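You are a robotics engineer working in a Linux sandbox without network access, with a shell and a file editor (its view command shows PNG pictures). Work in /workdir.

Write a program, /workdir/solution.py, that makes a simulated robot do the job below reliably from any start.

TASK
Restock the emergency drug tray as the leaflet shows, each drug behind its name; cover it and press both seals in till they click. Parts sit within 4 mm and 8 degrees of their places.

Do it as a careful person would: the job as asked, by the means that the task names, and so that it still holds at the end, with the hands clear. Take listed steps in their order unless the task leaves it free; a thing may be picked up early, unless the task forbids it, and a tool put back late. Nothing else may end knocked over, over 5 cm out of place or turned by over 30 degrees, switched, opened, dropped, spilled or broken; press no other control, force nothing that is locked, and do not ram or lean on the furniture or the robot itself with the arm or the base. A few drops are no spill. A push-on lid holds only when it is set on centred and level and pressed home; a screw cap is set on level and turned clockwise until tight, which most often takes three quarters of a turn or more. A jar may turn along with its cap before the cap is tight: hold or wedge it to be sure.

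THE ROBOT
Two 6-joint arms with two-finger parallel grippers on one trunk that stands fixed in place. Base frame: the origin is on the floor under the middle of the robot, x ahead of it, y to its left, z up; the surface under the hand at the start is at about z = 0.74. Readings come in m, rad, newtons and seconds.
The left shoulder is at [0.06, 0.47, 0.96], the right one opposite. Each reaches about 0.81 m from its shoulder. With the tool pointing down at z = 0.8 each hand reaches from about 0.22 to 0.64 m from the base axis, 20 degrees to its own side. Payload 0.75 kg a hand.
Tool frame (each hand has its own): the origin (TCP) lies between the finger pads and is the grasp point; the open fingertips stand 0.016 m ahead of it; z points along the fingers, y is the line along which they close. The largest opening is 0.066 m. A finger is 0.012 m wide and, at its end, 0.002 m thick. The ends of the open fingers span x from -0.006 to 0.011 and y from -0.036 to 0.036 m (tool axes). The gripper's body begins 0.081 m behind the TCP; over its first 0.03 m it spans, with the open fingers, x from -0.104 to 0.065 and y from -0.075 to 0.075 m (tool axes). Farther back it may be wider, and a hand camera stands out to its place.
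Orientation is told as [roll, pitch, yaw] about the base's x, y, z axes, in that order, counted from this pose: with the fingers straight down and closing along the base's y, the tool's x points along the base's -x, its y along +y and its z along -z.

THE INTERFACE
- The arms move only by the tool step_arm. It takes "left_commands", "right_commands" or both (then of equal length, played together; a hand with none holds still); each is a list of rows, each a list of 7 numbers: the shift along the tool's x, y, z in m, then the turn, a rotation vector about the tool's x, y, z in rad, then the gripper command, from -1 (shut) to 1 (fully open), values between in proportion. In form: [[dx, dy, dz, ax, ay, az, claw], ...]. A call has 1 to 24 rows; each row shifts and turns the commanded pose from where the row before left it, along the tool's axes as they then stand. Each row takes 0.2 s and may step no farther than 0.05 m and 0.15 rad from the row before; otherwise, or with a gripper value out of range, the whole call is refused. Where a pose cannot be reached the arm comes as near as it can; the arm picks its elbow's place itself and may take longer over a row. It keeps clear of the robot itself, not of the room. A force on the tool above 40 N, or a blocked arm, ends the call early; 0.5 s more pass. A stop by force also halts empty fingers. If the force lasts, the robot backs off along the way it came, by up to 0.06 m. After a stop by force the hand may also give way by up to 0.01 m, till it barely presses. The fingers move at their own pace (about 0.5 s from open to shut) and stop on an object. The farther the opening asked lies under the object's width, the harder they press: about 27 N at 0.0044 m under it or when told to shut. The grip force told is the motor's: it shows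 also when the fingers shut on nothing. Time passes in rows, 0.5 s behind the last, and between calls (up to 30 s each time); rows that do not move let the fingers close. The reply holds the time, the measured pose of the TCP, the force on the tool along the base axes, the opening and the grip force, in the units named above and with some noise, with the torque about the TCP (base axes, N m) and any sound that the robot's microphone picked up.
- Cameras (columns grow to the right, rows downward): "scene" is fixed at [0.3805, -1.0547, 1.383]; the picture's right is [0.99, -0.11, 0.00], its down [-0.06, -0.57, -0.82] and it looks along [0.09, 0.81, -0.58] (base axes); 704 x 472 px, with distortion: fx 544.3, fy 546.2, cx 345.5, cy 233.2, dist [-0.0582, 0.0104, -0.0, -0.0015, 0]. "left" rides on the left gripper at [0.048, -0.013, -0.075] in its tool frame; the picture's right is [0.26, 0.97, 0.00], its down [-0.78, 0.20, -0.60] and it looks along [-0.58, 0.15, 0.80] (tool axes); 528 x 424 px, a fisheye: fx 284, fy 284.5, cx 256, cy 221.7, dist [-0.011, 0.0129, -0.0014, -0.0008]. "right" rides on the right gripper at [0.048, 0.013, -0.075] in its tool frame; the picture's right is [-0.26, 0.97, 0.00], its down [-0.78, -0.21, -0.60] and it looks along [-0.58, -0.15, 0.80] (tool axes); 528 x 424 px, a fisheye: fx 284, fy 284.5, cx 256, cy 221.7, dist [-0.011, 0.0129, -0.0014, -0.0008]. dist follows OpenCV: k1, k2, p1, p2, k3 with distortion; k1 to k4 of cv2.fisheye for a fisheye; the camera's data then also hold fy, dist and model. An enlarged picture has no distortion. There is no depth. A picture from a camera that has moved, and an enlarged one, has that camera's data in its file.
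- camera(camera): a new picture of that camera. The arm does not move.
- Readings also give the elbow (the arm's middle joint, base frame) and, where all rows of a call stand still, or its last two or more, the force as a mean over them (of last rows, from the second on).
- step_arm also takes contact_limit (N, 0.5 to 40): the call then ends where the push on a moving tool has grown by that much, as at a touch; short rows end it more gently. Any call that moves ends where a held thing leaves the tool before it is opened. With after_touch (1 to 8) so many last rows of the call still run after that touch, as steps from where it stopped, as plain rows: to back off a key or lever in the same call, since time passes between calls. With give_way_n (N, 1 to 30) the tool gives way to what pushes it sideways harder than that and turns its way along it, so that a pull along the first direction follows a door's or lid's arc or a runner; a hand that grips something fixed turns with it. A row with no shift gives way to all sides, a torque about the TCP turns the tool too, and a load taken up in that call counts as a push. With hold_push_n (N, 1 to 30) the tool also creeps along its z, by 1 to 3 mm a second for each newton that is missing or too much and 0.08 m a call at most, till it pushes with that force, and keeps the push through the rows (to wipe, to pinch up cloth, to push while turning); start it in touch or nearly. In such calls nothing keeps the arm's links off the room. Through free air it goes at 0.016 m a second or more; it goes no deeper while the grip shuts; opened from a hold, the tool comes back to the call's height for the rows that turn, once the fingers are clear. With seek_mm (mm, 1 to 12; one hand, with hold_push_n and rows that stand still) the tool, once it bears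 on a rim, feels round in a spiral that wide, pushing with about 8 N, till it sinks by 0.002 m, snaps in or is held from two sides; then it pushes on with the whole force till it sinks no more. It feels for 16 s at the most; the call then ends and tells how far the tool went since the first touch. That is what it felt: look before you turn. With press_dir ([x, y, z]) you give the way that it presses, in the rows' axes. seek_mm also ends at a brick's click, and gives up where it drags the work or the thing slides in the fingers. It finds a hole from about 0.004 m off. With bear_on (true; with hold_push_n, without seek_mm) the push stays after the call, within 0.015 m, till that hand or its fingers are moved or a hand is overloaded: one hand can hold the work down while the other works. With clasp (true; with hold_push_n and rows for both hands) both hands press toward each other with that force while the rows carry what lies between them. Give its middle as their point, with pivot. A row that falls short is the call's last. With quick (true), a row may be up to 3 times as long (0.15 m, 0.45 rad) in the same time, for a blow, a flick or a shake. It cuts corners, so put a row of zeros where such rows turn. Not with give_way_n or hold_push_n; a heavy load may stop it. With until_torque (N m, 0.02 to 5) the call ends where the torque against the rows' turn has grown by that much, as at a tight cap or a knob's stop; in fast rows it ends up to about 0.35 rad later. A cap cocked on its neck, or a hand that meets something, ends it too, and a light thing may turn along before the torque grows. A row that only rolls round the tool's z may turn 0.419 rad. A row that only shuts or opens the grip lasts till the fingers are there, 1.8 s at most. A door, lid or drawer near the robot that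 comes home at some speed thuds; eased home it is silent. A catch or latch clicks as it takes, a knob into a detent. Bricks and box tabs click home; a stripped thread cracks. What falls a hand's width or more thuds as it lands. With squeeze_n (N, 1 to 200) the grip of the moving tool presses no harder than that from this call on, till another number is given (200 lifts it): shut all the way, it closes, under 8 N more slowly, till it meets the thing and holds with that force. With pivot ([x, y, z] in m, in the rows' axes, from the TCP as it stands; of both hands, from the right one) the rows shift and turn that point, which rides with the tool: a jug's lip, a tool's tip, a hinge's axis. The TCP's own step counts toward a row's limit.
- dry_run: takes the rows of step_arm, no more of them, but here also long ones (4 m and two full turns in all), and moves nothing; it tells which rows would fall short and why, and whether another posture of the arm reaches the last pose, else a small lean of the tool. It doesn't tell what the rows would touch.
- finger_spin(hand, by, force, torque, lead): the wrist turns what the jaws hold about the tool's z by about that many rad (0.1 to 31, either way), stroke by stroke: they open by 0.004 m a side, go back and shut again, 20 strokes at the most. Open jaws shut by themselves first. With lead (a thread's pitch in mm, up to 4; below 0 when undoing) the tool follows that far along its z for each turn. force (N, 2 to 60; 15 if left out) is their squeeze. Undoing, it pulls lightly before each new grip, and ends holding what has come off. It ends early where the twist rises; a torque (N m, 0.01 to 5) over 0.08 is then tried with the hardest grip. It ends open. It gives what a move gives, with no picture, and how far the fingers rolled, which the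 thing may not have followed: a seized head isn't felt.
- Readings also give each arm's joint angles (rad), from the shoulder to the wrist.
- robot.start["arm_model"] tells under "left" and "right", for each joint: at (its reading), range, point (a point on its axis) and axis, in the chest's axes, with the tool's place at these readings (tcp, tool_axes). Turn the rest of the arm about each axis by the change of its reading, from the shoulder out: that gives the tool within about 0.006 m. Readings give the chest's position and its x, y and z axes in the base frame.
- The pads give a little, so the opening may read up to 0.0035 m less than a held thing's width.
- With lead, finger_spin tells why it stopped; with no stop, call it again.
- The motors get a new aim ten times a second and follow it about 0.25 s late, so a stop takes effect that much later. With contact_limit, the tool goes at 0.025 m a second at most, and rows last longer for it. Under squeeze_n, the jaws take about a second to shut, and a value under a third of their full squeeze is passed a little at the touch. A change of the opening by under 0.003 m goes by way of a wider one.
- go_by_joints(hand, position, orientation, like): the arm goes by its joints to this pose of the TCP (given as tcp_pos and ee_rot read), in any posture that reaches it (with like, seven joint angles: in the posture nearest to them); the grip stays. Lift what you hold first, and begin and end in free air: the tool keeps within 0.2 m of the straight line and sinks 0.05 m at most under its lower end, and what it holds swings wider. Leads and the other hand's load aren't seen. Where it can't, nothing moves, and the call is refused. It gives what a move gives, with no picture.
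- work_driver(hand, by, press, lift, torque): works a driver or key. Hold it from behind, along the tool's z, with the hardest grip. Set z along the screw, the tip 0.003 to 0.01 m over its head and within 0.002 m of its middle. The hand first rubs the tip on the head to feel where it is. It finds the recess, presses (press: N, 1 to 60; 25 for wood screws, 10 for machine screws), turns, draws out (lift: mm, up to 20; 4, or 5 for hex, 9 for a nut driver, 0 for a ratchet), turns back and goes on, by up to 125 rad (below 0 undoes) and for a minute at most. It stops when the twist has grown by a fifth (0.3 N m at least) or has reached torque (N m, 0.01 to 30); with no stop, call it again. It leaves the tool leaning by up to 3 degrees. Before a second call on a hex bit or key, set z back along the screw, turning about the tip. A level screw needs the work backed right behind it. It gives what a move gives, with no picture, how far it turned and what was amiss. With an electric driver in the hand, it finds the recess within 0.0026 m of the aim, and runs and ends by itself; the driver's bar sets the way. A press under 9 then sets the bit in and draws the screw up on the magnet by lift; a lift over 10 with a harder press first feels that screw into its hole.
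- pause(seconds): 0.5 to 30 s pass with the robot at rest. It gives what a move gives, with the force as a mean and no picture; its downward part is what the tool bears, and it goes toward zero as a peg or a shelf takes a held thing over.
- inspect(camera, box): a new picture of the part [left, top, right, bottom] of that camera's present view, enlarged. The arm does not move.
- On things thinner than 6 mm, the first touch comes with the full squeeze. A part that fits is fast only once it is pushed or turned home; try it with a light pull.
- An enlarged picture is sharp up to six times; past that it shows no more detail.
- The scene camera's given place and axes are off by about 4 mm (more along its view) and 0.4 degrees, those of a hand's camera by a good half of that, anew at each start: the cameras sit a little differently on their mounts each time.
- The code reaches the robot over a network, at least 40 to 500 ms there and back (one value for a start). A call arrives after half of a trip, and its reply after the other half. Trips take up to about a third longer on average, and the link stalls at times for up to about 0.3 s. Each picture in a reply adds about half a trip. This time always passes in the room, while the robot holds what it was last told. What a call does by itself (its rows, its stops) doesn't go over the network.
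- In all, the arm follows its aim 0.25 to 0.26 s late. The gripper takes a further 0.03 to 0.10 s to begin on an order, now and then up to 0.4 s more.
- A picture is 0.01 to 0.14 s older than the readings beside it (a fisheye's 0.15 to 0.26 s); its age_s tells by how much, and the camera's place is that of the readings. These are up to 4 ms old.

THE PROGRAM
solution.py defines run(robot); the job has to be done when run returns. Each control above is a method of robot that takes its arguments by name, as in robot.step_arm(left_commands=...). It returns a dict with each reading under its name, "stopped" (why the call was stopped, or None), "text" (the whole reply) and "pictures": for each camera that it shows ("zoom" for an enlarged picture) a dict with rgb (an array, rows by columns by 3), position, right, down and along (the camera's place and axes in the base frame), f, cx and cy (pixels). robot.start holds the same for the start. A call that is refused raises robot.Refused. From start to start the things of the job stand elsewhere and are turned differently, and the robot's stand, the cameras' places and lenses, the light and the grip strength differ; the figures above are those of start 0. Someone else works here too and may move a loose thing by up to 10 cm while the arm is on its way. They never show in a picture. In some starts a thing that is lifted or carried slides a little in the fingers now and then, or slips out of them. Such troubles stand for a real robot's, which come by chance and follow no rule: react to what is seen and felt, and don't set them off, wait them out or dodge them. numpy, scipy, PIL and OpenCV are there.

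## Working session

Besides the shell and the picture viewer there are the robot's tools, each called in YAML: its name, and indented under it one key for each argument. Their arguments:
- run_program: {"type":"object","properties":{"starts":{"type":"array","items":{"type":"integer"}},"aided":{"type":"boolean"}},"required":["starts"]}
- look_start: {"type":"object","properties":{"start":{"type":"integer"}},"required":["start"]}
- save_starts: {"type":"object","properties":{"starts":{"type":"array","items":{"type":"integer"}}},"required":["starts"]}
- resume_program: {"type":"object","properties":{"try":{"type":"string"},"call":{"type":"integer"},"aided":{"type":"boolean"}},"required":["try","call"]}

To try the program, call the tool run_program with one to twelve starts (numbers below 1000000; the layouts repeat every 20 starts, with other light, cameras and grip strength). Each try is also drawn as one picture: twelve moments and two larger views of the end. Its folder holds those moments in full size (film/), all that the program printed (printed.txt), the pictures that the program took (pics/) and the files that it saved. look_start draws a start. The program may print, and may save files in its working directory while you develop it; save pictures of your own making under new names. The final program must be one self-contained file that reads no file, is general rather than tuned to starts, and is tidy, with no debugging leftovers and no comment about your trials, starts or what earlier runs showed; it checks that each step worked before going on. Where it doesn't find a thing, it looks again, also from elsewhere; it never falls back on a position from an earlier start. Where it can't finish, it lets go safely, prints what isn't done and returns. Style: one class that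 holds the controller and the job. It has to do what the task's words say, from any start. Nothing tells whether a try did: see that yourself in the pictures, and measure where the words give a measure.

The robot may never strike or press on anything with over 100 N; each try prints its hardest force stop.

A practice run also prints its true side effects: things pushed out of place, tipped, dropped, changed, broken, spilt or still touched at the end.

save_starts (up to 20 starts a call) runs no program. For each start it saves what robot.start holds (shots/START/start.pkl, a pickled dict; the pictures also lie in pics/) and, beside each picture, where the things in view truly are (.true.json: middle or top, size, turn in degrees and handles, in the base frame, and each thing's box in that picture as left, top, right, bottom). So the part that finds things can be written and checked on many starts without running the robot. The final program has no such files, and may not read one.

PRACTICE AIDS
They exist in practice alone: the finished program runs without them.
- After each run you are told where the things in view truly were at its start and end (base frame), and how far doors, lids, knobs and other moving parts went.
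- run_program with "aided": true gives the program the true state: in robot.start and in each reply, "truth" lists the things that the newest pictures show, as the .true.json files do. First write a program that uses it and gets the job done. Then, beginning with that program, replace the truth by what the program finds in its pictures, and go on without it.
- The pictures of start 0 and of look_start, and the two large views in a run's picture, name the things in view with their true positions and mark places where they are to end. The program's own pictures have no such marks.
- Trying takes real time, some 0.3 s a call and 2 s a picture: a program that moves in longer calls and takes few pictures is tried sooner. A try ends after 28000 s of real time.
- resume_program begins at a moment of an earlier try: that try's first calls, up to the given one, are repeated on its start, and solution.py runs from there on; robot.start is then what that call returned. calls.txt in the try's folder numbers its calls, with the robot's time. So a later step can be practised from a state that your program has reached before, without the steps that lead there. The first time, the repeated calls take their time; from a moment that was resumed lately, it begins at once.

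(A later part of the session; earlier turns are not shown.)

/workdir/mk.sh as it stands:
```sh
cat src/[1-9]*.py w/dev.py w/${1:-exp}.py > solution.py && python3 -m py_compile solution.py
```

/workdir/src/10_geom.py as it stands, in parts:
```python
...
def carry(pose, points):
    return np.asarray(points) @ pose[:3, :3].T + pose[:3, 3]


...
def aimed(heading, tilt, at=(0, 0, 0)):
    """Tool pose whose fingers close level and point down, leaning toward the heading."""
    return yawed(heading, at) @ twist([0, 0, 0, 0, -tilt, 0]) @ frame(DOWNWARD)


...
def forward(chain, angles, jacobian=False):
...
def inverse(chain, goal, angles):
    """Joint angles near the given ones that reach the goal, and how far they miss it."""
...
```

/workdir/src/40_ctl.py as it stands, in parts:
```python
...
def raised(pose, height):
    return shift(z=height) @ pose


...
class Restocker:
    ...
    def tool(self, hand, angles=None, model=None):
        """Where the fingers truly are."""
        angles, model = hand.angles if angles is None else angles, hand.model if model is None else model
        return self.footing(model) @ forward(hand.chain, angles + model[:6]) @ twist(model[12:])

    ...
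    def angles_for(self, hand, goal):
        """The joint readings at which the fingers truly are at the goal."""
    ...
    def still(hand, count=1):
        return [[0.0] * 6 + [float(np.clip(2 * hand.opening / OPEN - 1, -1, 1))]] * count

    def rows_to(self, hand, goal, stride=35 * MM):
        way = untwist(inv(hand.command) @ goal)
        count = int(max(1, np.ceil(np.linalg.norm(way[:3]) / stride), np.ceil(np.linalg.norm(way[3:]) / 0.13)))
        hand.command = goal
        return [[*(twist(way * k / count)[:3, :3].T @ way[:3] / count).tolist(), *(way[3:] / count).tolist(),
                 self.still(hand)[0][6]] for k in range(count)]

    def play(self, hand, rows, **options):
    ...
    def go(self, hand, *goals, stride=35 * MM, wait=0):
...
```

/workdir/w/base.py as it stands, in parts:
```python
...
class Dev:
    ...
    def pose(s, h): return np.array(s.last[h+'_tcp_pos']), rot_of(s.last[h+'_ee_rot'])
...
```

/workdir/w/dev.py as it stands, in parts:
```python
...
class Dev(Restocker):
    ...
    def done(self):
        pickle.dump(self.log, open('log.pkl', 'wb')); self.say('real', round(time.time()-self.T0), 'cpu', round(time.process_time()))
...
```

```bash
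cd /workdir && cat runs/009_start0/printed.txt | head -32
```

```text
first pos [  0.8   0.0   8.2] rot [  7.8  -0.3  -2.1] q [ -3.5 -13.2  -8.3   9.6  16.8  -6.7] t 2.3
A 1row pos [  1.6   3.3   6.5] rot [  7.8  -0.3  -1.1] q [  1.6  -3.3 -18.3   8.0  17.0  -1.7] t 3.5
A 1row pos [  0.6   1.4   4.0] rot [  5.4   4.1  -1.1] q [ -1.0  -2.5 -11.2   9.5  14.0  -5.0] t 4.7
A 1row pos [  0.7   1.5   3.3] rot [  7.0  -0.7   0.6] q [ -0.5  -3.4  -6.2   7.9   4.9  -5.3] t 5.8
A 1row pos [  0.1   0.6   1.4] rot [  7.0  -0.7   0.6] q [ -1.4  -3.2   0.8   8.0  -2.3  -6.1] t 7.1
A 1row pos [  0.4   0.7   2.8] rot [  2.5   1.4  -0.2] q [ -0.4  -2.5  -6.4   4.3   8.7  -2.6] t 8.3
B 5row pos [  2.6   2.5   5.1] rot [  8.5  -5.6   2.4] q [ -0.6  -2.3 -13.7   6.7   6.5  -6.6] t 10.2
B 5row pos [  1.8   1.7   3.9] rot [  7.1  -3.0  -0.7] q [ -0.9  -2.2  -9.9   6.0   5.7  -3.4] t 12.2
B 5row pos [  1.8   1.7   3.8] rot [  7.1  -3.0   0.3] q [ -1.0  -2.1  -9.8   6.4   5.3  -4.8] t 14.2
B 5row pos [  1.4   1.9   3.8] rot [  6.1  -1.2  -2.7] q [  0.2  -1.7 -10.8   5.2   8.1   0.1] t 16.1
B 5row pos [  1.6   2.1   3.7] rot [  7.1  -3.0  -1.7] q [  0.3  -1.7 -10.0   5.2   5.3  -0.8] t 18.1
C still pos [  2.5   4.7   4.9] rot [  8.1  -4.7   0.4] q [  3.9   1.8 -20.0   4.4   9.8   1.1] t 20.1
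C still pos [  1.4   3.6   3.6] rot [  3.5  -0.4  -0.2] q [  3.9   2.3 -17.2   2.5  12.7   2.5] t 22.1
C still pos [ -1.5   1.8  -0.5] rot [  1.0   6.2   0.1] q [  3.4   2.3  -2.9   4.8   5.3   0.9] t 24.1
C still pos [  0.6   3.2   2.4] rot [  2.5   1.4  -0.2] q [  4.0   2.6 -13.5   2.7  10.7   2.7] t 26.1
pause pos [  0.4   2.9   2.0] rot [  2.5   1.4  -0.2] q [  3.7   2.3 -11.5   2.7   9.0   2.4] t 28.6
J pos [ -2.2   0.5  -3.7] rot [ -4.8   8.8  -1.0] q [  3.5   6.3   1.7  -0.3   2.2   4.7] t 30.4
J pos [ -2.3   0.7  -3.9] rot [ -6.2  11.4   3.0] q [  3.4   8.0  -1.1   1.7   6.0  -0.7] t 32.1
J pos [ -2.3   1.0  -3.9] rot [ -5.8  10.5   3.0] q [  4.0   8.0  -0.9   1.3   4.9   0.2] t 33.7
J pos [ -2.6   0.5  -5.0] rot [ -6.2  11.4   3.0] q [  3.4   8.8   1.8   1.6   2.3  -0.5] t 35.4
z pos [ -2.7   0.6  -4.7] rot [ -4.1  11.5   3.5] q [  2.8   7.7   2.8   4.4   1.3  -3.0] t 36.2
z pos [ -3.1  -0.1  -4.4] rot [ -6.7  12.3   3.0] q [  2.8   6.2   3.7   1.9   4.0  -1.3] t 37.0
z pos [ -3.1  -0.1  -3.8] rot [ -5.8  10.5   3.0] q [  2.9   4.3   5.0   1.6   2.6  -1.0] t 37.7
z pos [ -3.2   0.1  -4.4] rot [ -4.1  11.5   3.5] q [  2.5   5.3   5.6   4.5   0.8  -3.4] t 38.5
z pos [ -3.4   0.1  -4.6] rot [ -4.1  11.5   3.5] q [  2.8   5.2   6.6   4.4  -0.1  -3.1] t 39.3
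z pos [ -3.5   0.0  -3.8] rot [ -6.2  11.4   3.0] q [  3.6   4.0   5.3   1.6   3.6  -0.3] t 40.0
z pos [ -3.3   0.1  -3.9] rot [ -4.1  11.5   3.5] q [  2.7   4.3   5.4   4.6   2.0  -3.4] t 40.8
z pos [ -3.0   0.1  -4.0] rot [ -4.1  11.5   3.5] q [  2.3   5.2   4.3   4.7   2.2  -3.9] t 41.6
z pos [ -3.1   0.2  -4.3] rot [ -4.1  11.5   3.5] q [  2.6   5.7   4.7   4.6   1.4  -3.5] t 42.4
z pos [ -2.9   0.2  -4.3] rot [ -4.1  11.4   5.5] q [  2.1   6.1   3.9   5.5   1.6  -6.6] t 43.2
x pos [ -3.7   0.2  -4.9] rot [ -4.1  11.4   5.5] q [  3.1   5.3   7.6   5.0  -1.3  -5.2] t 43.9
x pos [ -4.4   0.0  -5.3] rot [ -6.2  11.4   3.0] q [  4.7   4.6  10.2   0.9  -1.8   1.3] t 44.7
```

```bash
cd /workdir
cat > w/exp2.py <<'E'
def run(robot):
    np.set_printoptions(formatter={'float':lambda x:f'{x:4.1f}'})
    d = Dev(robot); R = d.right; out = open('out.txt', 'w')
    P = lambda *a: print(*a, file=out, flush=True)
    for G in (aimed(0.5, 0.27, [0.47, -0.2, 0.87]), aimed(1.2, 0.45, [0.42, 0.04, 0.87])):
        d.go(R, raised(G, 0.04))
        q = d.angles_for(R, G); down = d.angles_for(R, raised(G, -0.01)) - q; sense = np.where(down > 0, 1, -1); P('down', down*1e3)
        F = lambda a: forward(R.chain, a)
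        lead = np.where(sense > 0, R.lag[1], R.lag[0]); width = R.lag[1]-R.lag[0]
        err = lambda g: (carry(d.tool(R), [0, 0, .04]) - carry(g, [0, 0, .04]))*1e3
        for n, least, drop in ((4, 0.020, 1.5), (3, 0.012, 1.0), (6, 0.02, 1.5)):
            run_up = sense*np.maximum(abs(down)*drop, least); P('variant', n, least)
            def rows():
                r = d.rows_to(R, F(q+lead-run_up-sense*width)) + d.still(R) + d.rows_to(R, F(q+lead-run_up))
                for k in range(n): r += d.rows_to(R, F(q+lead-run_up*(n-1-k)/n))
                return r
            for k in range(5):
                d.play(R, rows()); e = err(G); lag = q+lead-R.angles; lead = lead+0.7*(q-R.angles)
                d.play(R, d.rows_to(R, F(lag*0+inverse(R.chain, R.command, q)[0]+down*0.5)))
                P(' e', e, 'lag', lag*1e3, 'then 5mm', err(raised(G, -.005)))
            for k in range(2):
                r = rows(); r += d.rows_to(R, F(d.angles_for(R, raised(G, -.025))+lead), 0.0055); d.play(R, r); P(' cont 25', err(raised(G, -.025)))
    d.done()
E
sh mk.sh exp2
```

```text
(no output)
```

run_program:
  starts: [0,1]

```text
start 0: the program ran to its end; ended at 133 s after 74 calls; force stops 0; side effects: none; picture: runs/010_start0/film.png
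truly, at the start (base frame, m): emergency drug tray middle [0.503, -0.254, 0.757], turned -98.0 degrees; adrenaline vial middle [0.383, -0.026, 0.772], turned -115.0 degrees; adrenaline vial middle [0.328, 0.028, 0.772], turned -78.0 degrees; adrenaline vial middle [0.438, 0.082, 0.772], turned -91.0 degrees; atropine vial middle [0.383, 0.136, 0.772], turned -104.0 degrees; atropine vial middle [0.438, -0.026, 0.772], turned -67.0 degrees; atropine vial middle [0.328, 0.136, 0.772], turned -80.0 degrees; naloxone vial middle [0.383, 0.082, 0.772], turned -93.0 degrees; naloxone vial middle [0.438, 0.028, 0.772], turned -106.0 degrees; amiodarone vial middle [0.328, -0.026, 0.772], turned -69.0 degrees; amiodarone vial middle [0.438, 0.136, 0.772], turned -82.0 degrees; lidocaine vial middle [0.328, 0.082, 0.772], turned -95.0 degrees; lidocaine vial middle [0.383, 0.028, 0.772], turned -108.0 degrees; glucose vial middle [0.503, 0.127, 0.782], turned -98.0 degrees; calcium carton middle [0.573, 0.125, 0.779], turned -85.0 degrees; glucose vial middle [0.503, 0.052, 0.782], turned -78.0 degrees
truly, at the end (base frame, m): emergency drug tray middle [0.503, -0.254, 0.757], turned -98.0 degrees; adrenaline vial middle [0.383, -0.026, 0.772], turned -115.0 degrees; adrenaline vial middle [0.328, 0.028, 0.772], turned -78.0 degrees; adrenaline vial middle [0.438, 0.082, 0.772], turned -91.0 degrees; atropine vial middle [0.383, 0.136, 0.772], turned -104.0 degrees; atropine vial middle [0.438, -0.026, 0.772], turned -67.0 degrees; atropine vial middle [0.328, 0.136, 0.772], turned -80.0 degrees; naloxone vial middle [0.383, 0.082, 0.772], turned -93.0 degrees; naloxone vial middle [0.438, 0.028, 0.772], turned -106.0 degrees; amiodarone vial middle [0.328, -0.026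, 0.772], turned -69.0 degrees; amiodarone vial middle [0.438, 0.136, 0.772], turned -82.0 degrees; lidocaine vial middle [0.328, 0.082, 0.772], turned -95.0 degrees; lidocaine vial middle [0.383, 0.028, 0.772], turned -108.0 degrees; glucose vial middle [0.503, 0.127, 0.782], turned -98.0 degrees; calcium carton middle [0.573, 0.125, 0.779], turned -85.0 degrees; glucose vial middle [0.503, 0.052, 0.782], turned -78.0 degrees
[ 74 t133 v0] real 138 cpu 2

start 1: the program ran to its end; ended at 137 s after 74 calls; force stops 0; side effects: none; picture: runs/010_start1/film.png
truly, at the start (base frame, m): emergency drug tray middle [0.475, -0.274, 0.757], turned -87.0 degrees; adrenaline vial middle [0.383, -0.026, 0.772], turned -115.0 degrees; adrenaline vial middle [0.328, 0.028, 0.772], turned -78.0 degrees; adrenaline vial middle [0.438, 0.082, 0.772], turned -91.0 degrees; atropine vial middle [0.383, 0.136, 0.772], turned -104.0 degrees; atropine vial middle [0.438, -0.026, 0.772], turned -67.0 degrees; atropine vial middle [0.328, 0.136, 0.772], turned -80.0 degrees; naloxone vial middle [0.383, 0.082, 0.772], turned -93.0 degrees; naloxone vial middle [0.438, 0.028, 0.772], turned -106.0 degrees; amiodarone vial middle [0.328, -0.026, 0.772], turned -69.0 degrees; amiodarone vial middle [0.438, 0.136, 0.772], turned -82.0 degrees; lidocaine vial middle [0.328, 0.082, 0.772], turned -95.0 degrees; lidocaine vial middle [0.383, 0.028, 0.772], turned -108.0 degrees; glucose vial middle [0.503, 0.127, 0.782], turned -98.0 degrees; calcium carton middle [0.573, 0.125, 0.779], turned -85.0 degrees; glucose vial middle [0.503, 0.052, 0.782], turned -78.0 degrees
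truly, at the end (base frame, m): emergency drug tray middle [0.475, -0.274, 0.757], turned -87.0 degrees; adrenaline vial middle [0.383, -0.026, 0.772], turned -115.0 degrees; adrenaline vial middle [0.328, 0.028, 0.772], turned -78.0 degrees; adrenaline vial middle [0.438, 0.082, 0.772], turned -91.0 degrees; atropine vial middle [0.383, 0.136, 0.772], turned -104.0 degrees; atropine vial middle [0.438, -0.026, 0.772], turned -67.0 degrees; atropine vial middle [0.328, 0.136, 0.772], turned -80.0 degrees; naloxone vial middle [0.383, 0.082, 0.772], turned -93.0 degrees; naloxone vial middle [0.438, 0.028, 0.772], turned -106.0 degrees; amiodarone vial middle [0.328, -0.026, 0.772], turned -69.0 degrees; amiodarone vial middle [0.438, 0.136, 0.772], turned -82.0 degrees; lidocaine vial middle [0.328, 0.082, 0.772], turned -95.0 degrees; lidocaine vial middle [0.383, 0.028, 0.772], turned -108.0 degrees; glucose vial middle [0.503, 0.127, 0.782], turned -98.0 degrees; calcium carton middle [0.573, 0.125, 0.779], turned -85.0 degrees; glucose vial middle [0.503, 0.052, 0.782], turned -78.0 degrees
[ 74 t137 v0] real 141 cpu 2
```

```bash
cd /workdir && cat runs/010_start0/out.txt runs/010_start1/out.txt
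```

```text
down [ 0.0 16.5 10.7 -1.0 -27.2  1.4]
variant 4 0.02
 e [ 0.8  0.3 -0.6] lag [ 6.0  2.8 15.6 -7.6 -11.4  6.7] then 5mm [ 1.2  0.5 -0.5]
 e [-1.2 -0.0  0.4] lag [ 5.7  9.2  6.4 -10.6 -5.5  4.1] then 5mm [-1.1  0.4 -0.4]
 e [ 1.5 -0.3 -0.3] lag [ 6.0  4.1 13.6 -3.9 -8.7  5.4] then 5mm [ 0.7 -0.9 -0.9]
 e [-0.0 -0.1 -1.5] lag [ 5.4  3.5  8.9 -3.3 -2.5  5.9] then 5mm [-0.7 -0.3 -1.0]
 e [-0.9  0.4  0.9] lag [ 5.5  6.6  9.2 -9.0 -6.7  3.5] then 5mm [-0.4  1.2  0.9]
 cont 25 [ 0.5  0.8  0.6]
 cont 25 [ 0.6  1.1  0.5]
variant 3 0.012
 e [-0.5 -0.4  0.9] lag [ 4.8  7.2 11.2 -5.0 -12.3  1.8] then 5mm [-0.9 -0.5  0.1]
 e [ 1.0  1.0  0.0] lag [ 5.0  3.5 16.0 -6.9 -11.3 -0.5] then 5mm [ 0.4  0.7  0.2]
 e [ 0.5 -1.5 -0.6] lag [ 6.6  5.1 10.9 -2.1 -7.5  4.5] then 5mm [ 0.3 -1.8 -0.6]
 e [ 0.1 -0.7 -1.0] lag [ 7.5  3.7 10.4 -3.7 -6.7  3.7] then 5mm [-0.2 -0.2 -0.5]
 e [ 0.6  0.3  1.1] lag [ 8.9  4.7 13.8 -8.7 -9.4  6.1] then 5mm [ 0.3 -0.2  1.2]
 cont 25 [ 0.3  0.7  0.5]
 cont 25 [-1.0  0.8 -0.4]
variant 6 0.02
 e [-0.5 -0.6  0.2] lag [ 9.5  5.4 12.8 -9.4 -12.4  4.3] then 5mm [-0.7 -0.1 -0.1]
 e [-0.7  0.4 -1.8] lag [ 7.8  3.7  8.1 -9.0 -4.1  6.2] then 5mm [-1.0  0.2 -1.8]
 e [ 0.5  0.2  0.1] lag [ 6.2  3.5 10.4 -2.0 -5.2  1.8] then 5mm [ 0.2  0.1  0.3]
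 e [-0.3  0.5 -0.6] lag [ 7.7  2.3 10.4 -10.5 -4.9  5.4] then 5mm [-1.3  0.0 -0.4]
 e [ 0.1 -0.3  1.9] lag [ 9.0  6.3 11.7 -11.3 -9.8  6.4] then 5mm [ 0.9  0.1  0.8]
 cont 25 [ 0.2  0.9  0.7]
 cont 25 [ 0.4  0.4 -0.3]
down [-0.0 12.2 11.9  3.4 -23.8 -5.2]
variant 4 0.02
 e [ 1.4 -0.9 -3.5] lag [-3.9 -3.6 19.6 17.8 -15.1 -9.1] then 5mm [ 1.9 -0.4 -2.5]
 e [ 1.2  0.3  0.7] lag [-1.1 -2.9 22.7  9.7 -16.0 -3.3] then 5mm [ 1.3  0.2  0.9]
 e [-0.8  0.3 -2.1] lag [-2.3 -5.2 19.5  7.3 -12.7 -4.2] then 5mm [-0.6  0.5 -1.8]
 e [-0.3 -1.0 -1.1] lag [-0.7  0.8  5.0  3.6 -0.4 -1.5] then 5mm [-0.5 -1.2 -0.9]
 e [ 0.2  0.1 -0.1] lag [-2.7 -6.3 22.1 12.4 -16.8 -9.3] then 5mm [ 0.2  0.5  1.4]
 cont 25 [-0.0  0.2  1.9]
 cont 25 [ 1.4  2.2  0.8]
variant 3 0.012
 e [-2.6  0.9 -0.4] lag [-7.1 -4.0 16.9 13.4 -14.7 -8.2] then 5mm [-0.4  1.1  1.2]
 e [ 1.3  1.0  0.9] lag [-5.2 -3.7 17.2 12.3 -7.0 -4.8] then 5mm [ 1.6  1.1  2.4]
 e [ 0.2  0.4  0.7] lag [-5.6 -4.7 21.3 13.4 -12.1 -8.0] then 5mm [ 0.2 -0.3  1.4]
 e [ 0.1 -1.2 -1.8] lag [-4.6 -4.9 15.8 13.9 -9.4 -7.3] then 5mm [ 1.0 -0.2  0.9]
 e [ 0.2  1.7  2.8] lag [-7.2 -7.0 30.9 18.3 -20.5 -12.9] then 5mm [ 0.0  1.0  1.9]
 cont 25 [ 0.0 -1.7 -0.4]
 cont 25 [ 0.0 -1.6  0.7]
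variant 6 0.02
 e [ 0.2 -0.4  0.8] lag [-4.9 -6.6 30.6 14.5 -23.9 -7.8] then 5mm [ 0.5 -0.8  1.4]
 e [ 0.1 -0.6  0.8] lag [-4.3 -4.0 27.6 13.9 -23.0 -9.8] then 5mm [ 0.3 -0.2 -0.8]
 e [ 0.7  0.0 -1.7] lag [-4.7 -6.4 24.6 16.6 -14.6 -8.6] then 5mm [ 0.6 -0.2 -1.2]
 e [-1.2  0.2  0.4] lag [-7.9 -3.2 22.4 21.2 -15.9 -14.3] then 5mm [-0.7 -0.4  0.3]
 e [ 0.6 -1.3  0.4] lag [-2.3 -2.2 21.4 10.6 -18.7 -6.2] then 5mm [ 0.8 -1.7  0.2]
 cont 25 [-0.6  0.8 -0.4]
 cont 25 [ 1.0  1.0 -1.0]
down [-0.0 16.5 10.7 -1.0 -27.2  1.4]
variant 4 0.02
 e [ 0.5  1.2  1.4] lag [-4.2 10.4  8.2 -4.9 -3.4 12.1] then 5mm [ 0.5  1.0  1.6]
 e [ 0.5 -0.5 -0.0] lag [-3.2  8.6 10.3 -3.0 -6.7  6.7] then 5mm [ 0.7 -0.8  0.0]
 e [-0.9  1.1 -0.4] lag [-6.1  7.0 12.0 -3.9 -9.4  8.6] then 5mm [-0.3  0.5  0.5]
 e [ 0.9  0.1  0.5] lag [-3.9  9.5  8.3 -4.9 -1.3  7.6] then 5mm [ 1.0 -0.2 -0.4]
 e [ 0.9 -1.2  0.4] lag [-2.8 10.2  8.3 -0.2 -2.0  5.3] then 5mm [ 0.8 -1.1  0.2]
 cont 25 [ 0.3  0.7 -1.0]
 cont 25 [-0.7 -0.2  0.2]
variant 3 0.012
 e [-0.8  0.0 -1.2] lag [-4.4 10.9  1.7 -1.0  5.3  5.4] then 5mm [-0.5 -0.3 -1.3]
 e [-0.2  1.1  0.6] lag [-7.7  9.5  8.1  3.4 -1.7  1.0] then 5mm [ 0.0  0.6  0.7]
 e [ 0.6 -0.4 -0.3] lag [-2.5  6.6 11.9 -6.1 -5.6 13.0] then 5mm [ 1.2 -0.4 -1.4]
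 e [ 0.1  0.0 -0.8] lag [-4.8  5.3 11.3 -0.2 -4.0  5.4] then 5mm [ 0.8 -0.3 -0.6]
 e [ 0.4  0.3  0.5] lag [-5.2  6.4 11.8  0.8 -3.3  0.8] then 5mm [ 0.6  0.1  0.8]
 cont 25 [ 0.0 -0.3  0.3]
 cont 25 [ 0.1 -1.0  0.1]
variant 6 0.02
 e [-0.2 -0.9 -1.1] lag [-5.1  4.5 10.9  3.9 -4.4  3.6] then 5mm [-0.3 -0.9 -1.5]
 e [-1.0  0.9 -0.0] lag [-7.1  9.5  2.0  1.1  6.7  4.4] then 5mm [-0.6  0.9  1.0]
 e [ 1.0  0.6  0.9] lag [-5.4  4.7 14.6 -1.5 -5.8  5.5] then 5mm [ 0.7  0.3  0.7]
 e [-1.2 -0.2  0.3] lag [-5.7 10.6  4.3 -3.4  1.7  7.9] then 5mm [-0.6 -0.6  0.1]
 e [ 0.4 -0.4  0.7] lag [-4.8  9.4  8.9 -2.0 -3.4  4.8] then 5mm [ 1.1 -0.3  0.8]
 cont 25 [ 0.7 -0.3 -0.5]
 cont 25 [ 0.4 -0.3 -0.6]
down [ 0.0 12.2 11.9  3.4 -23.8 -5.2]
variant 4 0.02
 e [ 3.4 -1.8 -2.1] lag [ 5.1  5.2  5.7 18.0  0.9 -13.0] then 5mm [ 3.2 -1.9 -2.1]
 e [ 1.6 -0.3 -1.2] lag [ 5.5  4.2  5.1 17.9  4.7 -10.8] then 5mm [ 1.7 -0.2 -1.0]
 e [-0.4  0.1 -0.1] lag [ 3.5  1.9 12.4 21.5 -5.3 -13.4] then 5mm [-0.8  0.0  0.3]
 e [ 0.3  0.2  0.3] lag [ 5.0  4.1  7.2 16.5  2.1 -13.7] then 5mm [ 0.2 -0.3  0.1]
 e [-0.8 -0.1 -0.4] lag [ 3.1  3.6  8.2 20.1 -1.8 -12.9] then 5mm [-1.1  0.1 -0.2]
 cont 25 [ 0.9 -0.9  0.7]
 cont 25 [ 0.1 -1.1  0.7]
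variant 3 0.012
 e [-0.3  0.0 -1.0] lag [ 2.7  1.7  8.8 21.1 -1.4 -15.7] then 5mm [-0.2  0.1 -0.9]
 e [ 1.3 -0.2  0.4] lag [ 5.2  0.1 14.2 19.3 -5.1 -11.5] then 5mm [ 0.8 -0.1  1.2]
 e [-0.9 -0.7  1.5] lag [ 4.5  8.4  2.8 18.0 -0.2 -10.4] then 5mm [-0.8 -0.1  0.6]
 e [-0.4  0.5 -0.4] lag [ 4.0  3.8  8.9 17.4 -3.6 -11.8] then 5mm [-0.1  0.2 -0.5]
 e [-0.4 -0.2 -0.8] lag [ 3.2  3.3  8.7 20.1 -5.0 -14.8] then 5mm [-0.7 -0.4 -0.7]
 cont 25 [ 0.3  0.4  0.4]
 cont 25 [ 0.0 -0.8 -0.2]
variant 6 0.02
 e [ 0.1  0.0 -0.0] lag [ 2.7  7.9 -1.3 21.2  7.2 -14.2] then 5mm [-0.9 -1.4 -1.8]
 e [-0.9 -0.2  0.6] lag [ 2.5  8.9 -0.3 19.1  1.8 -18.0] then 5mm [-1.0 -0.2  0.7]
 e [ 1.0 -0.6 -1.0] lag [ 4.9  6.4  0.2 17.5  3.7 -12.3] then 5mm [ 0.4 -0.1 -0.4]
 e [-1.6  0.6 -0.9] lag [ 0.6  8.5 -5.7 21.3  8.8 -19.4] then 5mm [-1.3  0.4  0.5]
 e [-0.1 -0.6 -0.6] lag [ 0.9  6.3 -1.0 25.1  1.9 -20.7] then 5mm [-1.0 -0.2  1.0]
 cont 25 [-1.2  0.9  1.0]
 cont 25 [ 0.4 -0.4  0.0]
```

```bash
cd /workdir && ls && wc -l src/*.py w/*.py && cat mk.sh
```

```text
__pycache__
mk.sh
pics
runs
shots
solution.py
src
start0
w
   105 src/10_geom.py
   311 src/20_vision.py
   157 src/30_parts.py
   550 src/40_ctl.py
    11 w/a7.py
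     9 w/a8.py
    12 w/an1.py
    13 w/an2.py
    24 w/an3.py
    28 w/an4.py
    23 w/an5.py
    18 w/an6.py
    54 w/base.py
    56 w/dev.py
    14 w/exp.py
    23 w/exp2.py
    27 w/kin.py
    81 w/lib.py
     2 w/m1.py
    15 w/m2.py
    31 w/m3.py
     5 w/m4.py
    26 w/m5.py
     7 w/m6.py
    15 w/m7.py
    30 w/m8.py
     9 w/m9.py
    12 w/mont.py
   156 w/old_ctl.py
    28 w/rect.py
    15 w/t1.py
    10 w/t2.py
    11 w/t3.py
   106 w/vis.py
  1994 total
cat src/[1-9]*.py w/dev.py w/${1:-exp}.py > solution.py && python3 -m py_compile solution.py
```

```bash
cd /workdir && cat src/10_geom.py src/20_vision.py
```

```text
from types import SimpleNamespace as Record

import cv2
import numpy as np
from scipy.optimize import least_squares
from scipy.spatial.transform import Rotation

MM = 1e-3
DEG = np.pi / 180
UP = np.array([0.0, 0.0, 1.0])
DOWNWARD = np.diag([-1.0, 1.0, -1.0])


# ---------------------------------------------------------------- frames

def frame(rotation=None, at=(0, 0, 0)):
    pose = np.eye(4)
    pose[:3, 3] = at
    if rotation is not None:
        pose[:3, :3] = rotation
    return pose


def shift(x=0.0, y=0.0, z=0.0):
    return frame(at=(x, y, z))


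def inv(pose):
    return frame(pose[:3, :3].T, -pose[:3, :3].T @ pose[:3, 3])


def carry(pose, points):
    return np.asarray(points) @ pose[:3, :3].T + pose[:3, 3]


def twist(x):
    return frame(cv2.Rodrigues(np.asarray(x[3:], float))[0], x[:3])


def untwist(pose):
    return np.r_[pose[:3, 3], Rotation.from_matrix(pose[:3, :3]).as_rotvec()]


def yawed(angle, at=(0, 0, 0)):
    return twist([*at, 0, 0, angle])


def yaw_of(pose):
    return np.arctan2(pose[1, 0], pose[0, 0])


def lean_of(pose):
    return np.arccos(np.clip(pose[2, 2], -1, 1))


def wrap(angle, period=2 * np.pi):
    return (angle + period / 2) % period - period / 2


def unit(vectors):
    return vectors / (np.linalg.norm(vectors, axis=-1, keepdims=True) + 1e-12)


def aimed(heading, tilt, at=(0, 0, 0)):
    """Tool pose whose fingers close level and point down, leaning toward the heading."""
    return yawed(heading, at) @ twist([0, 0, 0, 0, -tilt, 0]) @ frame(DOWNWARD)


# ---------------------------------------------------------------- arm model

JOINTS = [0, 1, 3, 4, 5, 6]


def make_chain(model, chest):
    axes = unit(np.array(model["axis"], float)[JOINTS])
    tool = Rotation.from_matrix(np.array(model["tool_axes"]).T).as_matrix()
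    return Record(at=np.array(model["at"])[JOINTS], limits=np.array(model["range"])[JOINTS],
                  points=np.array(model["point"])[JOINTS] + chest, axes=axes,
                  tool=frame(tool, np.array(model["tcp"]) + chest))


def forward(chain, angles, jacobian=False):
    pose, axes, points = np.eye(4), [], []
    for axis, point, angle in zip(chain.axes, chain.points, angles - chain.at):
        axes.append(pose[:3, :3] @ axis)
        points.append(carry(pose, point))
        turn = cv2.Rodrigues(axis * angle)[0]
        pose = pose @ frame(turn, point - turn @ point)
    pose = pose @ chain.tool
    if jacobian:
        return pose, np.vstack([np.cross(axes, pose[:3, 3] - np.array(points)).T, np.array(axes).T])
    return pose


def inverse(chain, goal, angles):
    """Joint angles near the given ones that reach the goal, and how far they miss it."""
    angles = np.array(angles, float)
    for _ in range(60):
        pose, jacobian = forward(chain, angles, True)
        error = np.r_[goal[:3, 3] - pose[:3, 3], cv2.Rodrigues(goal[:3, :3] @ pose[:3, :3].T)[0].ravel()]
        if np.abs(error).max() < 2e-5:
            break
        step = np.linalg.solve(jacobian.T @ jacobian + 1e-6 * np.eye(6), jacobian.T @ error)
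        angles = np.clip(angles + step * min(1, 0.3 / np.abs(step).max()), *chain.limits.T)
    return angles, np.abs(error).max()


# ---------------------------------------------------------------- pictures

# Middle hue (degrees), half width of the hue band and least saturation of each colour.
HUES = dict(adrenaline=(2, 14, 0.25), amiodarone=(31, 15, 0.18), glucose=(56, 14, 0.16),
            atropine=(135, 18, 0.18), calcium=(184, 14, 0.20), lidocaine=(221, 10, 0.37),
            naloxone=(269, 17, 0.20), magnesium=(322, 32, 0.07), seal=(116, 18, 0.25))
DARK, LIGHT, BLACK = (-1, 0, 0), (-2, 0, 0), (-3, 0, 0)


def white_balance(rgb):
    """Channel gains that turn the picture's many grey surfaces neutral."""
    pixels = np.asarray(rgb, np.float32).reshape(-1, 3)[::7]
    pixels = pixels[(pixels.min(1) > 70) & (pixels.max(1) < 248)]
    gain = np.ones(3, np.float32)
    for limit in (0.35, 0.15, 0.08):
        seen = pixels * gain
        grey = seen[np.ptp(seen, axis=1) < limit * seen.max(1)]
        if len(grey) > 200:
            tint = np.median(grey / grey.mean(1, keepdims=True), axis=0)
            gain = gain / tint
    return gain


def make_view(picture, gain, pose):
    rgb = np.asarray(picture["rgb"])
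    image = cv2.GaussianBlur(rgb.astype(np.float32), (0, 0), 0.7) * gain
    return Record(rgb=rgb, image=image, pose=pose, model=picture.get("model"), dist=picture.get("dist"),
                  focal=np.array([picture["f"], picture.get("fy", picture["f"])]),
                  centre=np.array([picture["cx"], picture["cy"]]), size=np.array(rgb.shape[1::-1]))


def fisheye_gain(angle, k):
    return 1 + k[0] * angle ** 2 + k[1] * angle ** 4 + k[2] * angle ** 6 + k[3] * angle ** 8


def project(view, points):
    seen = carry(inv(view.pose), points)
    if view.model == "fisheye":
        radius = np.linalg.norm(seen[..., :2], axis=-1, keepdims=True) + 1e-12
        angle = np.minimum(np.arctan2(radius, seen[..., 2:]), 1.5)
        flat = seen[..., :2] / radius * angle * fisheye_gain(angle, view.dist)
    else:
        flat = seen[..., :2] / np.maximum(seen[..., 2:], MM)
        if view.model == "radial":
            square = np.minimum((flat ** 2).sum(-1, keepdims=True), 2)
            flat = flat * (1 + view.dist[0] * square + view.dist[1] * square ** 2)
    return flat * view.focal + view.centre


def sight_line(view, pixel):
    flat = (np.asarray(pixel) - view.centre) / view.focal
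    if view.model == "fisheye":
        radius = np.linalg.norm(flat) + 1e-12
        flat = flat / radius * np.tan(min(radius / fisheye_gain(radius, view.dist), 1.5))
    return view.pose[:3, :3] @ unit(np.r_[flat, 1])


def in_picture(view, pixels, margin=4):
    return ((pixels > margin) & (pixels < view.size - 1 - margin)).all(-1)


def sample(image, pixels):
    grid = np.asarray(pixels, np.float32)
    values = cv2.remap(image, grid.reshape(len(grid), -1, 2), None, cv2.INTER_LINEAR)
    return values.reshape(grid.shape[:-1] + image.shape[2:])


def to_hsv(colours):
    flat = np.ascontiguousarray(colours, np.float32).reshape(1, -1, 3)
    return cv2.cvtColor(flat, cv2.COLOR_RGB2HSV).reshape(colours.shape)


def ramp(value, low, high):
    return np.clip((value - low) / (high - low), 0, 1)


def likeness(hsv, tone):
    """How much each colour looks like the tone, from 0 to 1."""
    hue, width, saturation = tone
    off = np.abs(wrap(hsv[..., 0] - hue, 360))
    return (ramp(off, 1.3 * width + 1e-3, 0.7 * width) * ramp(hsv[..., 1] - saturation, -0.04, 0.04)
            * ramp(hsv[..., 2], 35, 55))


def top_view(view, middle, height, span, step):
    """The picture laid onto a level plane: its colours and the place of each of them."""
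    ticks = np.arange(-span, span + step / 2, step)
    places = np.stack([*np.meshgrid(middle[0] + ticks, middle[1] + ticks), np.full((len(ticks),) * 2, height)], -1)
    pixels = project(view, places)
    return sample(view.image, pixels) * in_picture(view, pixels, 1)[..., None], places


# ---------------------------------------------------------------- outlines
# An outline is an array with a row for each edge point: place, direction along the edge,
# direction out of the shape, and the tone that the shape has.

def edge(points, along, outward, tone):
    return np.hstack([np.broadcast_to(np.asarray(part, float), (len(points), 3))
                      for part in (points, along, outward, tone)])


def arc(middle, radius, tone, first=0.0, last=2 * np.pi, step=2 * MM):
    count = max(10, int((last - first) * radius / step))
    angles = first + (last - first) * (np.arange(count) + 0.5) / count
    outward = np.c_[np.cos(angles), np.sin(angles), np.zeros(count)]
    return edge(np.asarray(middle) + radius * outward, np.cross(UP, outward), outward, tone)


def line(start, end, outward, tone, step=2 * MM):
    start, end = np.asarray(start, float), np.asarray(end, float)
    count = max(3, int(np.linalg.norm(end - start) / step))
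    return edge(start + (end - start) * ((np.arange(count) + 0.5) / count)[:, None], unit(end - start), outward, tone)


def rectangle(middle, length, width, tone, step=2 * MM, corner=0.5 * MM):
    half, sides = np.array([length / 2, width / 2, 0]), []
    for outward in np.array([[1, 0, 0], [0, 1, 0], [-1, 0, 0], [0, -1, 0]]):
        along = np.cross(UP, outward) * (half - corner)
        sides.append(line(middle + outward * half - along, middle + outward * half + along, outward, tone, step))
    return np.vstack(sides)


def placed(pose, outline):
    turn = pose[:3, :3].T
    return np.hstack([carry(pose, outline[:, :3]), outline[:, 3:6] @ turn, outline[:, 6:9] @ turn, outline[:, 9:]])


def facing(eye, radius):
    """The bearing of an eye from an upright cylinder, and half the angle of the side that it sees."""
    return np.arctan2(eye[1], eye[0]), np.arccos(min(radius / max(np.hypot(eye[0], eye[1]), 1e-6), 1))


def cylinder(eye, radius, low, high, tone):
    """The silhouette of an upright cylinder."""
    toward, half = facing(eye, radius)
    pieces = []
    for height, way in ((high, 1), (low, -1)):
        if way * (eye[2] - height) > 0:
            pieces.append(arc([0, 0, height], radius, tone, toward + half, toward + 2 * np.pi - half, 1.5 * MM))
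        elif half > 0.2:
            pieces.append(arc([0, 0, height], radius, tone, toward - half, toward + half, 1.5 * MM))
        else:
            continue
        pieces[-1][:, 8] = way
    for angle in (toward - half, toward + half) if half > 0.4 else ():
        outward = np.array([np.cos(angle), np.sin(angle), 0])
        pieces.append(line(radius * outward + low * UP, radius * outward + high * UP, outward, tone, 1.5 * MM))
    return np.vstack(pieces)


def band(eye, radius, low, high, tone):
    """The two edges of a stripe round an upright cylinder, as far as they show clearly."""
    toward, half = facing(eye, radius)
    if np.hypot(eye[0], eye[1]) - radius < 0.25 * abs(eye[2] - low):
        return np.zeros((0, 12))
    pieces = [arc([0, 0, height], radius, tone, toward - 0.75 * half, toward + 0.75 * half, MM) for height in (low, high)]
    pieces[0][:, 6:9], pieces[1][:, 6:9] = -UP, UP
    return np.vstack(pieces)


def block(eye, low, high, tone):
    """The silhouette of a box between two corners."""
    corners, pieces = np.array([low, high], float), []
    for axis in range(3):
        a, b = (axis + 1) % 3, (axis + 2) % 3
        for i, j in ((0, 0), (0, 1), (1, 0), (1, 1)):
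            ends = corners + np.outer([1, -1], np.eye(3)[axis]) * MM
            ends[:, a], ends[:, b] = corners[i, a], corners[j, b]
            first, second = np.eye(3)[a] * (2 * i - 1), np.eye(3)[b] * (2 * j - 1)
            if ((eye - ends[0]) @ first > 0) != ((eye - ends[0]) @ second > 0):
                pieces.append(line(*ends, unit(first + second), tone))
    return np.vstack(pieces)


def find_edges(view, outline, reach):
    """For each outline point, the matching edge within reach pixels across it."""
    pixels = project(view, outline[:, :3])
    along = unit(project(view, outline[:, :3] + 0.1 * MM * outline[:, 3:6]) - pixels)
    normal = along[:, ::-1] * [1, -1]
    normal *= np.sign(((project(view, outline[:, :3] + 0.1 * MM * outline[:, 6:9]) - pixels) * normal).sum(1))[:, None]
    offsets = np.arange(-reach - 3.0, reach + 4.0)
    across = pixels[:, None] + offsets[:, None] * normal[:, None]
    profile = sum(sample(view.image, across + k * along[:, None]) for k in (-1, 0, 1)) / 3
    inner, outer = (profile[:, :-6] + profile[:, 1:-5]) / 2, (profile[:, 6:] + profile[:, 5:-1]) / 2
    a, b = to_hsv(inner), to_hsv(outer)
    tone = outline[:, 9:].T[:, :, None]
    ratio = (inner.sum(2) + 10) / (outer.sum(2) + 10)
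    match = np.select(
        [tone[0] == DARK[0], tone[0] == LIGHT[0], tone[0] == BLACK[0]],
        [ramp(ratio, 0.92, 0.75), ramp(ratio, 1.04, 1.2) * ramp(a[..., 1], 0.3, 0.15),
         ramp(ratio, 0.8, 0.55) * ramp(a[..., 2], 95, 70)],
        ramp(likeness(a, tone) - likeness(b, tone), 0.1, 0.6))
    slope = np.linalg.norm(profile[:, 2:] - profile[:, :-2], axis=2)[:, 1:-1]
    before, here, after = slope[:, :-2], slope[:, 1:-1], slope[:, 2:]
    score = (here >= before) * (here > after) * match * ramp(here, 4, 25) * (1 - 0.6 * (offsets[3:-3] / reach) ** 2)
    rows, best = np.arange(len(pixels)), score.argmax(1)
    before, here, after = before[rows, best], here[rows, best], after[rows, best]
    offset = offsets[3 + best] + np.clip(0.5 * (before - after) / np.minimum(before - 2 * here + after, -1e-6), -1, 1)
    middle = reach + 3
    visible = in_picture(view, pixels)
    visible &= (profile[:, middle - 3:middle + 4].max(axis=(1, 2)) > 62) | (outline[:, 9] == BLACK[0])
    return pixels + offset[:, None] * normal, normal, visible & (score[rows, best] > 0.15), visible


def fit(view, outline_of, start, spread, reaches=(8, 4, 3), about=None, screens=()):
    """Move a shape from its start pose until its outline lies on the edges in the picture.

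    outline_of gives the outline for an eye in the shape's frame. spread tells how far each of the six
    freedoms may be off (mm and degrees), along and around the axes of the frame about, which is the start
    pose if left out. screens are solids that may hide a part of the outline.
    """
    about = start if about is None else about
    spread, moved, eye = np.asarray(spread) * np.repeat([MM, DEG], 3), np.zeros(6), view.pose[:3, 3]

    def pose_of(x):
        return about @ twist(x * spread) @ inv(about) @ start

    for reach in reaches:
        pose = pose_of(moved)
        outline = outline_of(carry(inv(pose), eye))
        points = carry(pose, outline[:, :3])
        target, normal, good, visible = find_edges(view, placed(pose, outline), reach)
        if screens:
            rays = points[:, None] + unit(eye - points)[:, None] * np.arange(4, 100, 4)[:, None] * MM
            visible &= gaps(rays, screens).min(1) > 0.5 * MM
        good &= visible
        if good.sum() < 8:
            return Record(pose=start, count=0, share=0.0, doubt=spread, strain=0.0)

        def misses(x):
            return ((project(view, carry(pose_of(x), outline[good, :3])) - target[good]) * normal[good]).sum(1)

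        miss = misses(moved)
        jacobian = np.array([(misses(moved + 1e-3 * step) - miss) / 1e-3 for step in np.eye(6)]).T
        for width in np.geomspace(0.7 * reach, max(0.7, 0.2 * reach), 5):
            weight = min(1, 60 / len(miss)) / 0.4 ** 2 / (1 + (miss / width) ** 2) ** 2
            information = jacobian.T @ (weight[:, None] * jacobian) + np.eye(6)
            moved = moved - np.linalg.solve(information, jacobian.T @ (weight * miss) + moved)
            miss = misses(moved)
    count = int((np.abs(miss) < 1.2).sum())
    return Record(pose=pose_of(moved), count=count, share=count / visible.sum(), strain=np.abs(moved).max(),
                  doubt=np.sqrt(np.diag(np.linalg.inv(information))) * spread)


def find_pattern(view, patches, height, middle, span, count=3):
    """Likely level poses of a flat pattern of coloured patches (tone, x, y, length, width)."""
    step = 4 * MM
    colours, places = top_view(view, middle, height, span, step)
    hsv = to_hsv(colours)
    maps = {tone: cv2.GaussianBlur(likeness(hsv, tone).astype(np.float32), (0, 0), 1.2) for tone, *_ in patches}
    size, found = len(places), []
    for angle in np.arange(0, 360, 4) * DEG:
        turn, total = yawed(angle)[:2, :2], np.zeros((size, size), np.float32)
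        for tone, x, y, length, _ in patches:
            part = np.zeros_like(total)
            spots = np.linspace(-0.4, 0.4, 5) * length
            for spot in spots:
                dx, dy = turn @ [x + spot, y] / step
                part += cv2.warpAffine(maps[tone], np.array([[1, 0, -dx], [0, 1, -dy]]), (size, size))
            total += np.sqrt(part / len(spots))
        row, column = np.unravel_index(total.argmax(), total.shape)
        found.append((total[row, column], angle, places[row, column]))
    poses = []
    for _, angle, place in sorted(found, key=lambda entry: -entry[0]):
        if len(poses) < count and all(abs(wrap(angle - yaw_of(pose))) > 7 * DEG for pose in poses):
            poses.append(yawed(angle, place))
    return poses


# ---------------------------------------------------------------- the tray
# Its frame lies in the middle of the foam's top, x along the names and y toward the back row.

TABLE = 0.740
FOAM = TABLE + 34 * MM
NAMES = dict(glucose=(-66, 26, 116), calcium=(34, 34, 48), magnesium=(98, 34, 48),
             naloxone=(-84, -26, 76), amiodarone=(0, -26, 76), lidocaine=(84, -26, 76),
             adrenaline=(-63, -78, 118), atropine=(63, -78, 118))
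NAME_HUES = dict(HUES, lidocaine=(216, 14, 0.28))
NAME_PATCHES = [(NAME_HUES[name], x * MM, y * MM, length * MM, 12 * MM) for name, (x, y, length) in NAMES.items()]
NAME_OUTLINE = np.vstack([rectangle(np.array([x, y, 0.2 * MM]), length, width, tone, 3 * MM)
                          for tone, x, y, length, width in NAME_PATCHES])
POCKETS = [("glucose", -98, 57), ("glucose", -34, 57), ("calcium", 34, 57), ("magnesium", 98, 57),
           ("naloxone", -105, -4), ("naloxone", -63, -4), ("amiodarone", -21, -4), ("amiodarone", 21, -4),
           ("lidocaine", 63, -4), ("lidocaine", 105, -4),
           ("adrenaline", -105, -56), ("adrenaline", -63, -56), ("adrenaline", -21, -56),
           ("atropine", 21, -56), ("atropine", 63, -56), ("atropine", 105, -56)]
LUG = 152 * MM


def pocket_outline(name, x, y):
    middle = np.array([x, y, 0]) * MM
    if name in ("calcium", "magnesium"):
        return rectangle(middle, 40 * MM, 28 * MM, DARK, 3 * MM)
    return arc(middle, (21.9 if name == "glucose" else 12.8) * MM, DARK, step=3 * MM)


TRAY_OUTLINE = np.vstack([NAME_OUTLINE] + [pocket_outline(*pocket) for pocket in POCKETS])


def search_tray(view, middle, span, spread):
    best = None
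    for pose in find_pattern(view, NAME_PATCHES, FOAM, middle, span):
        rough = fit(view, lambda eye: NAME_OUTLINE, pose, spread, (20, 14, 9, 6))
        found = fit(view, lambda eye: TRAY_OUTLINE, rough.pose, spread, (6, 4, 3))
        if best is None or found.count > best.count:
            best = found
        if best.share > 0.7:
            break
    return best
```

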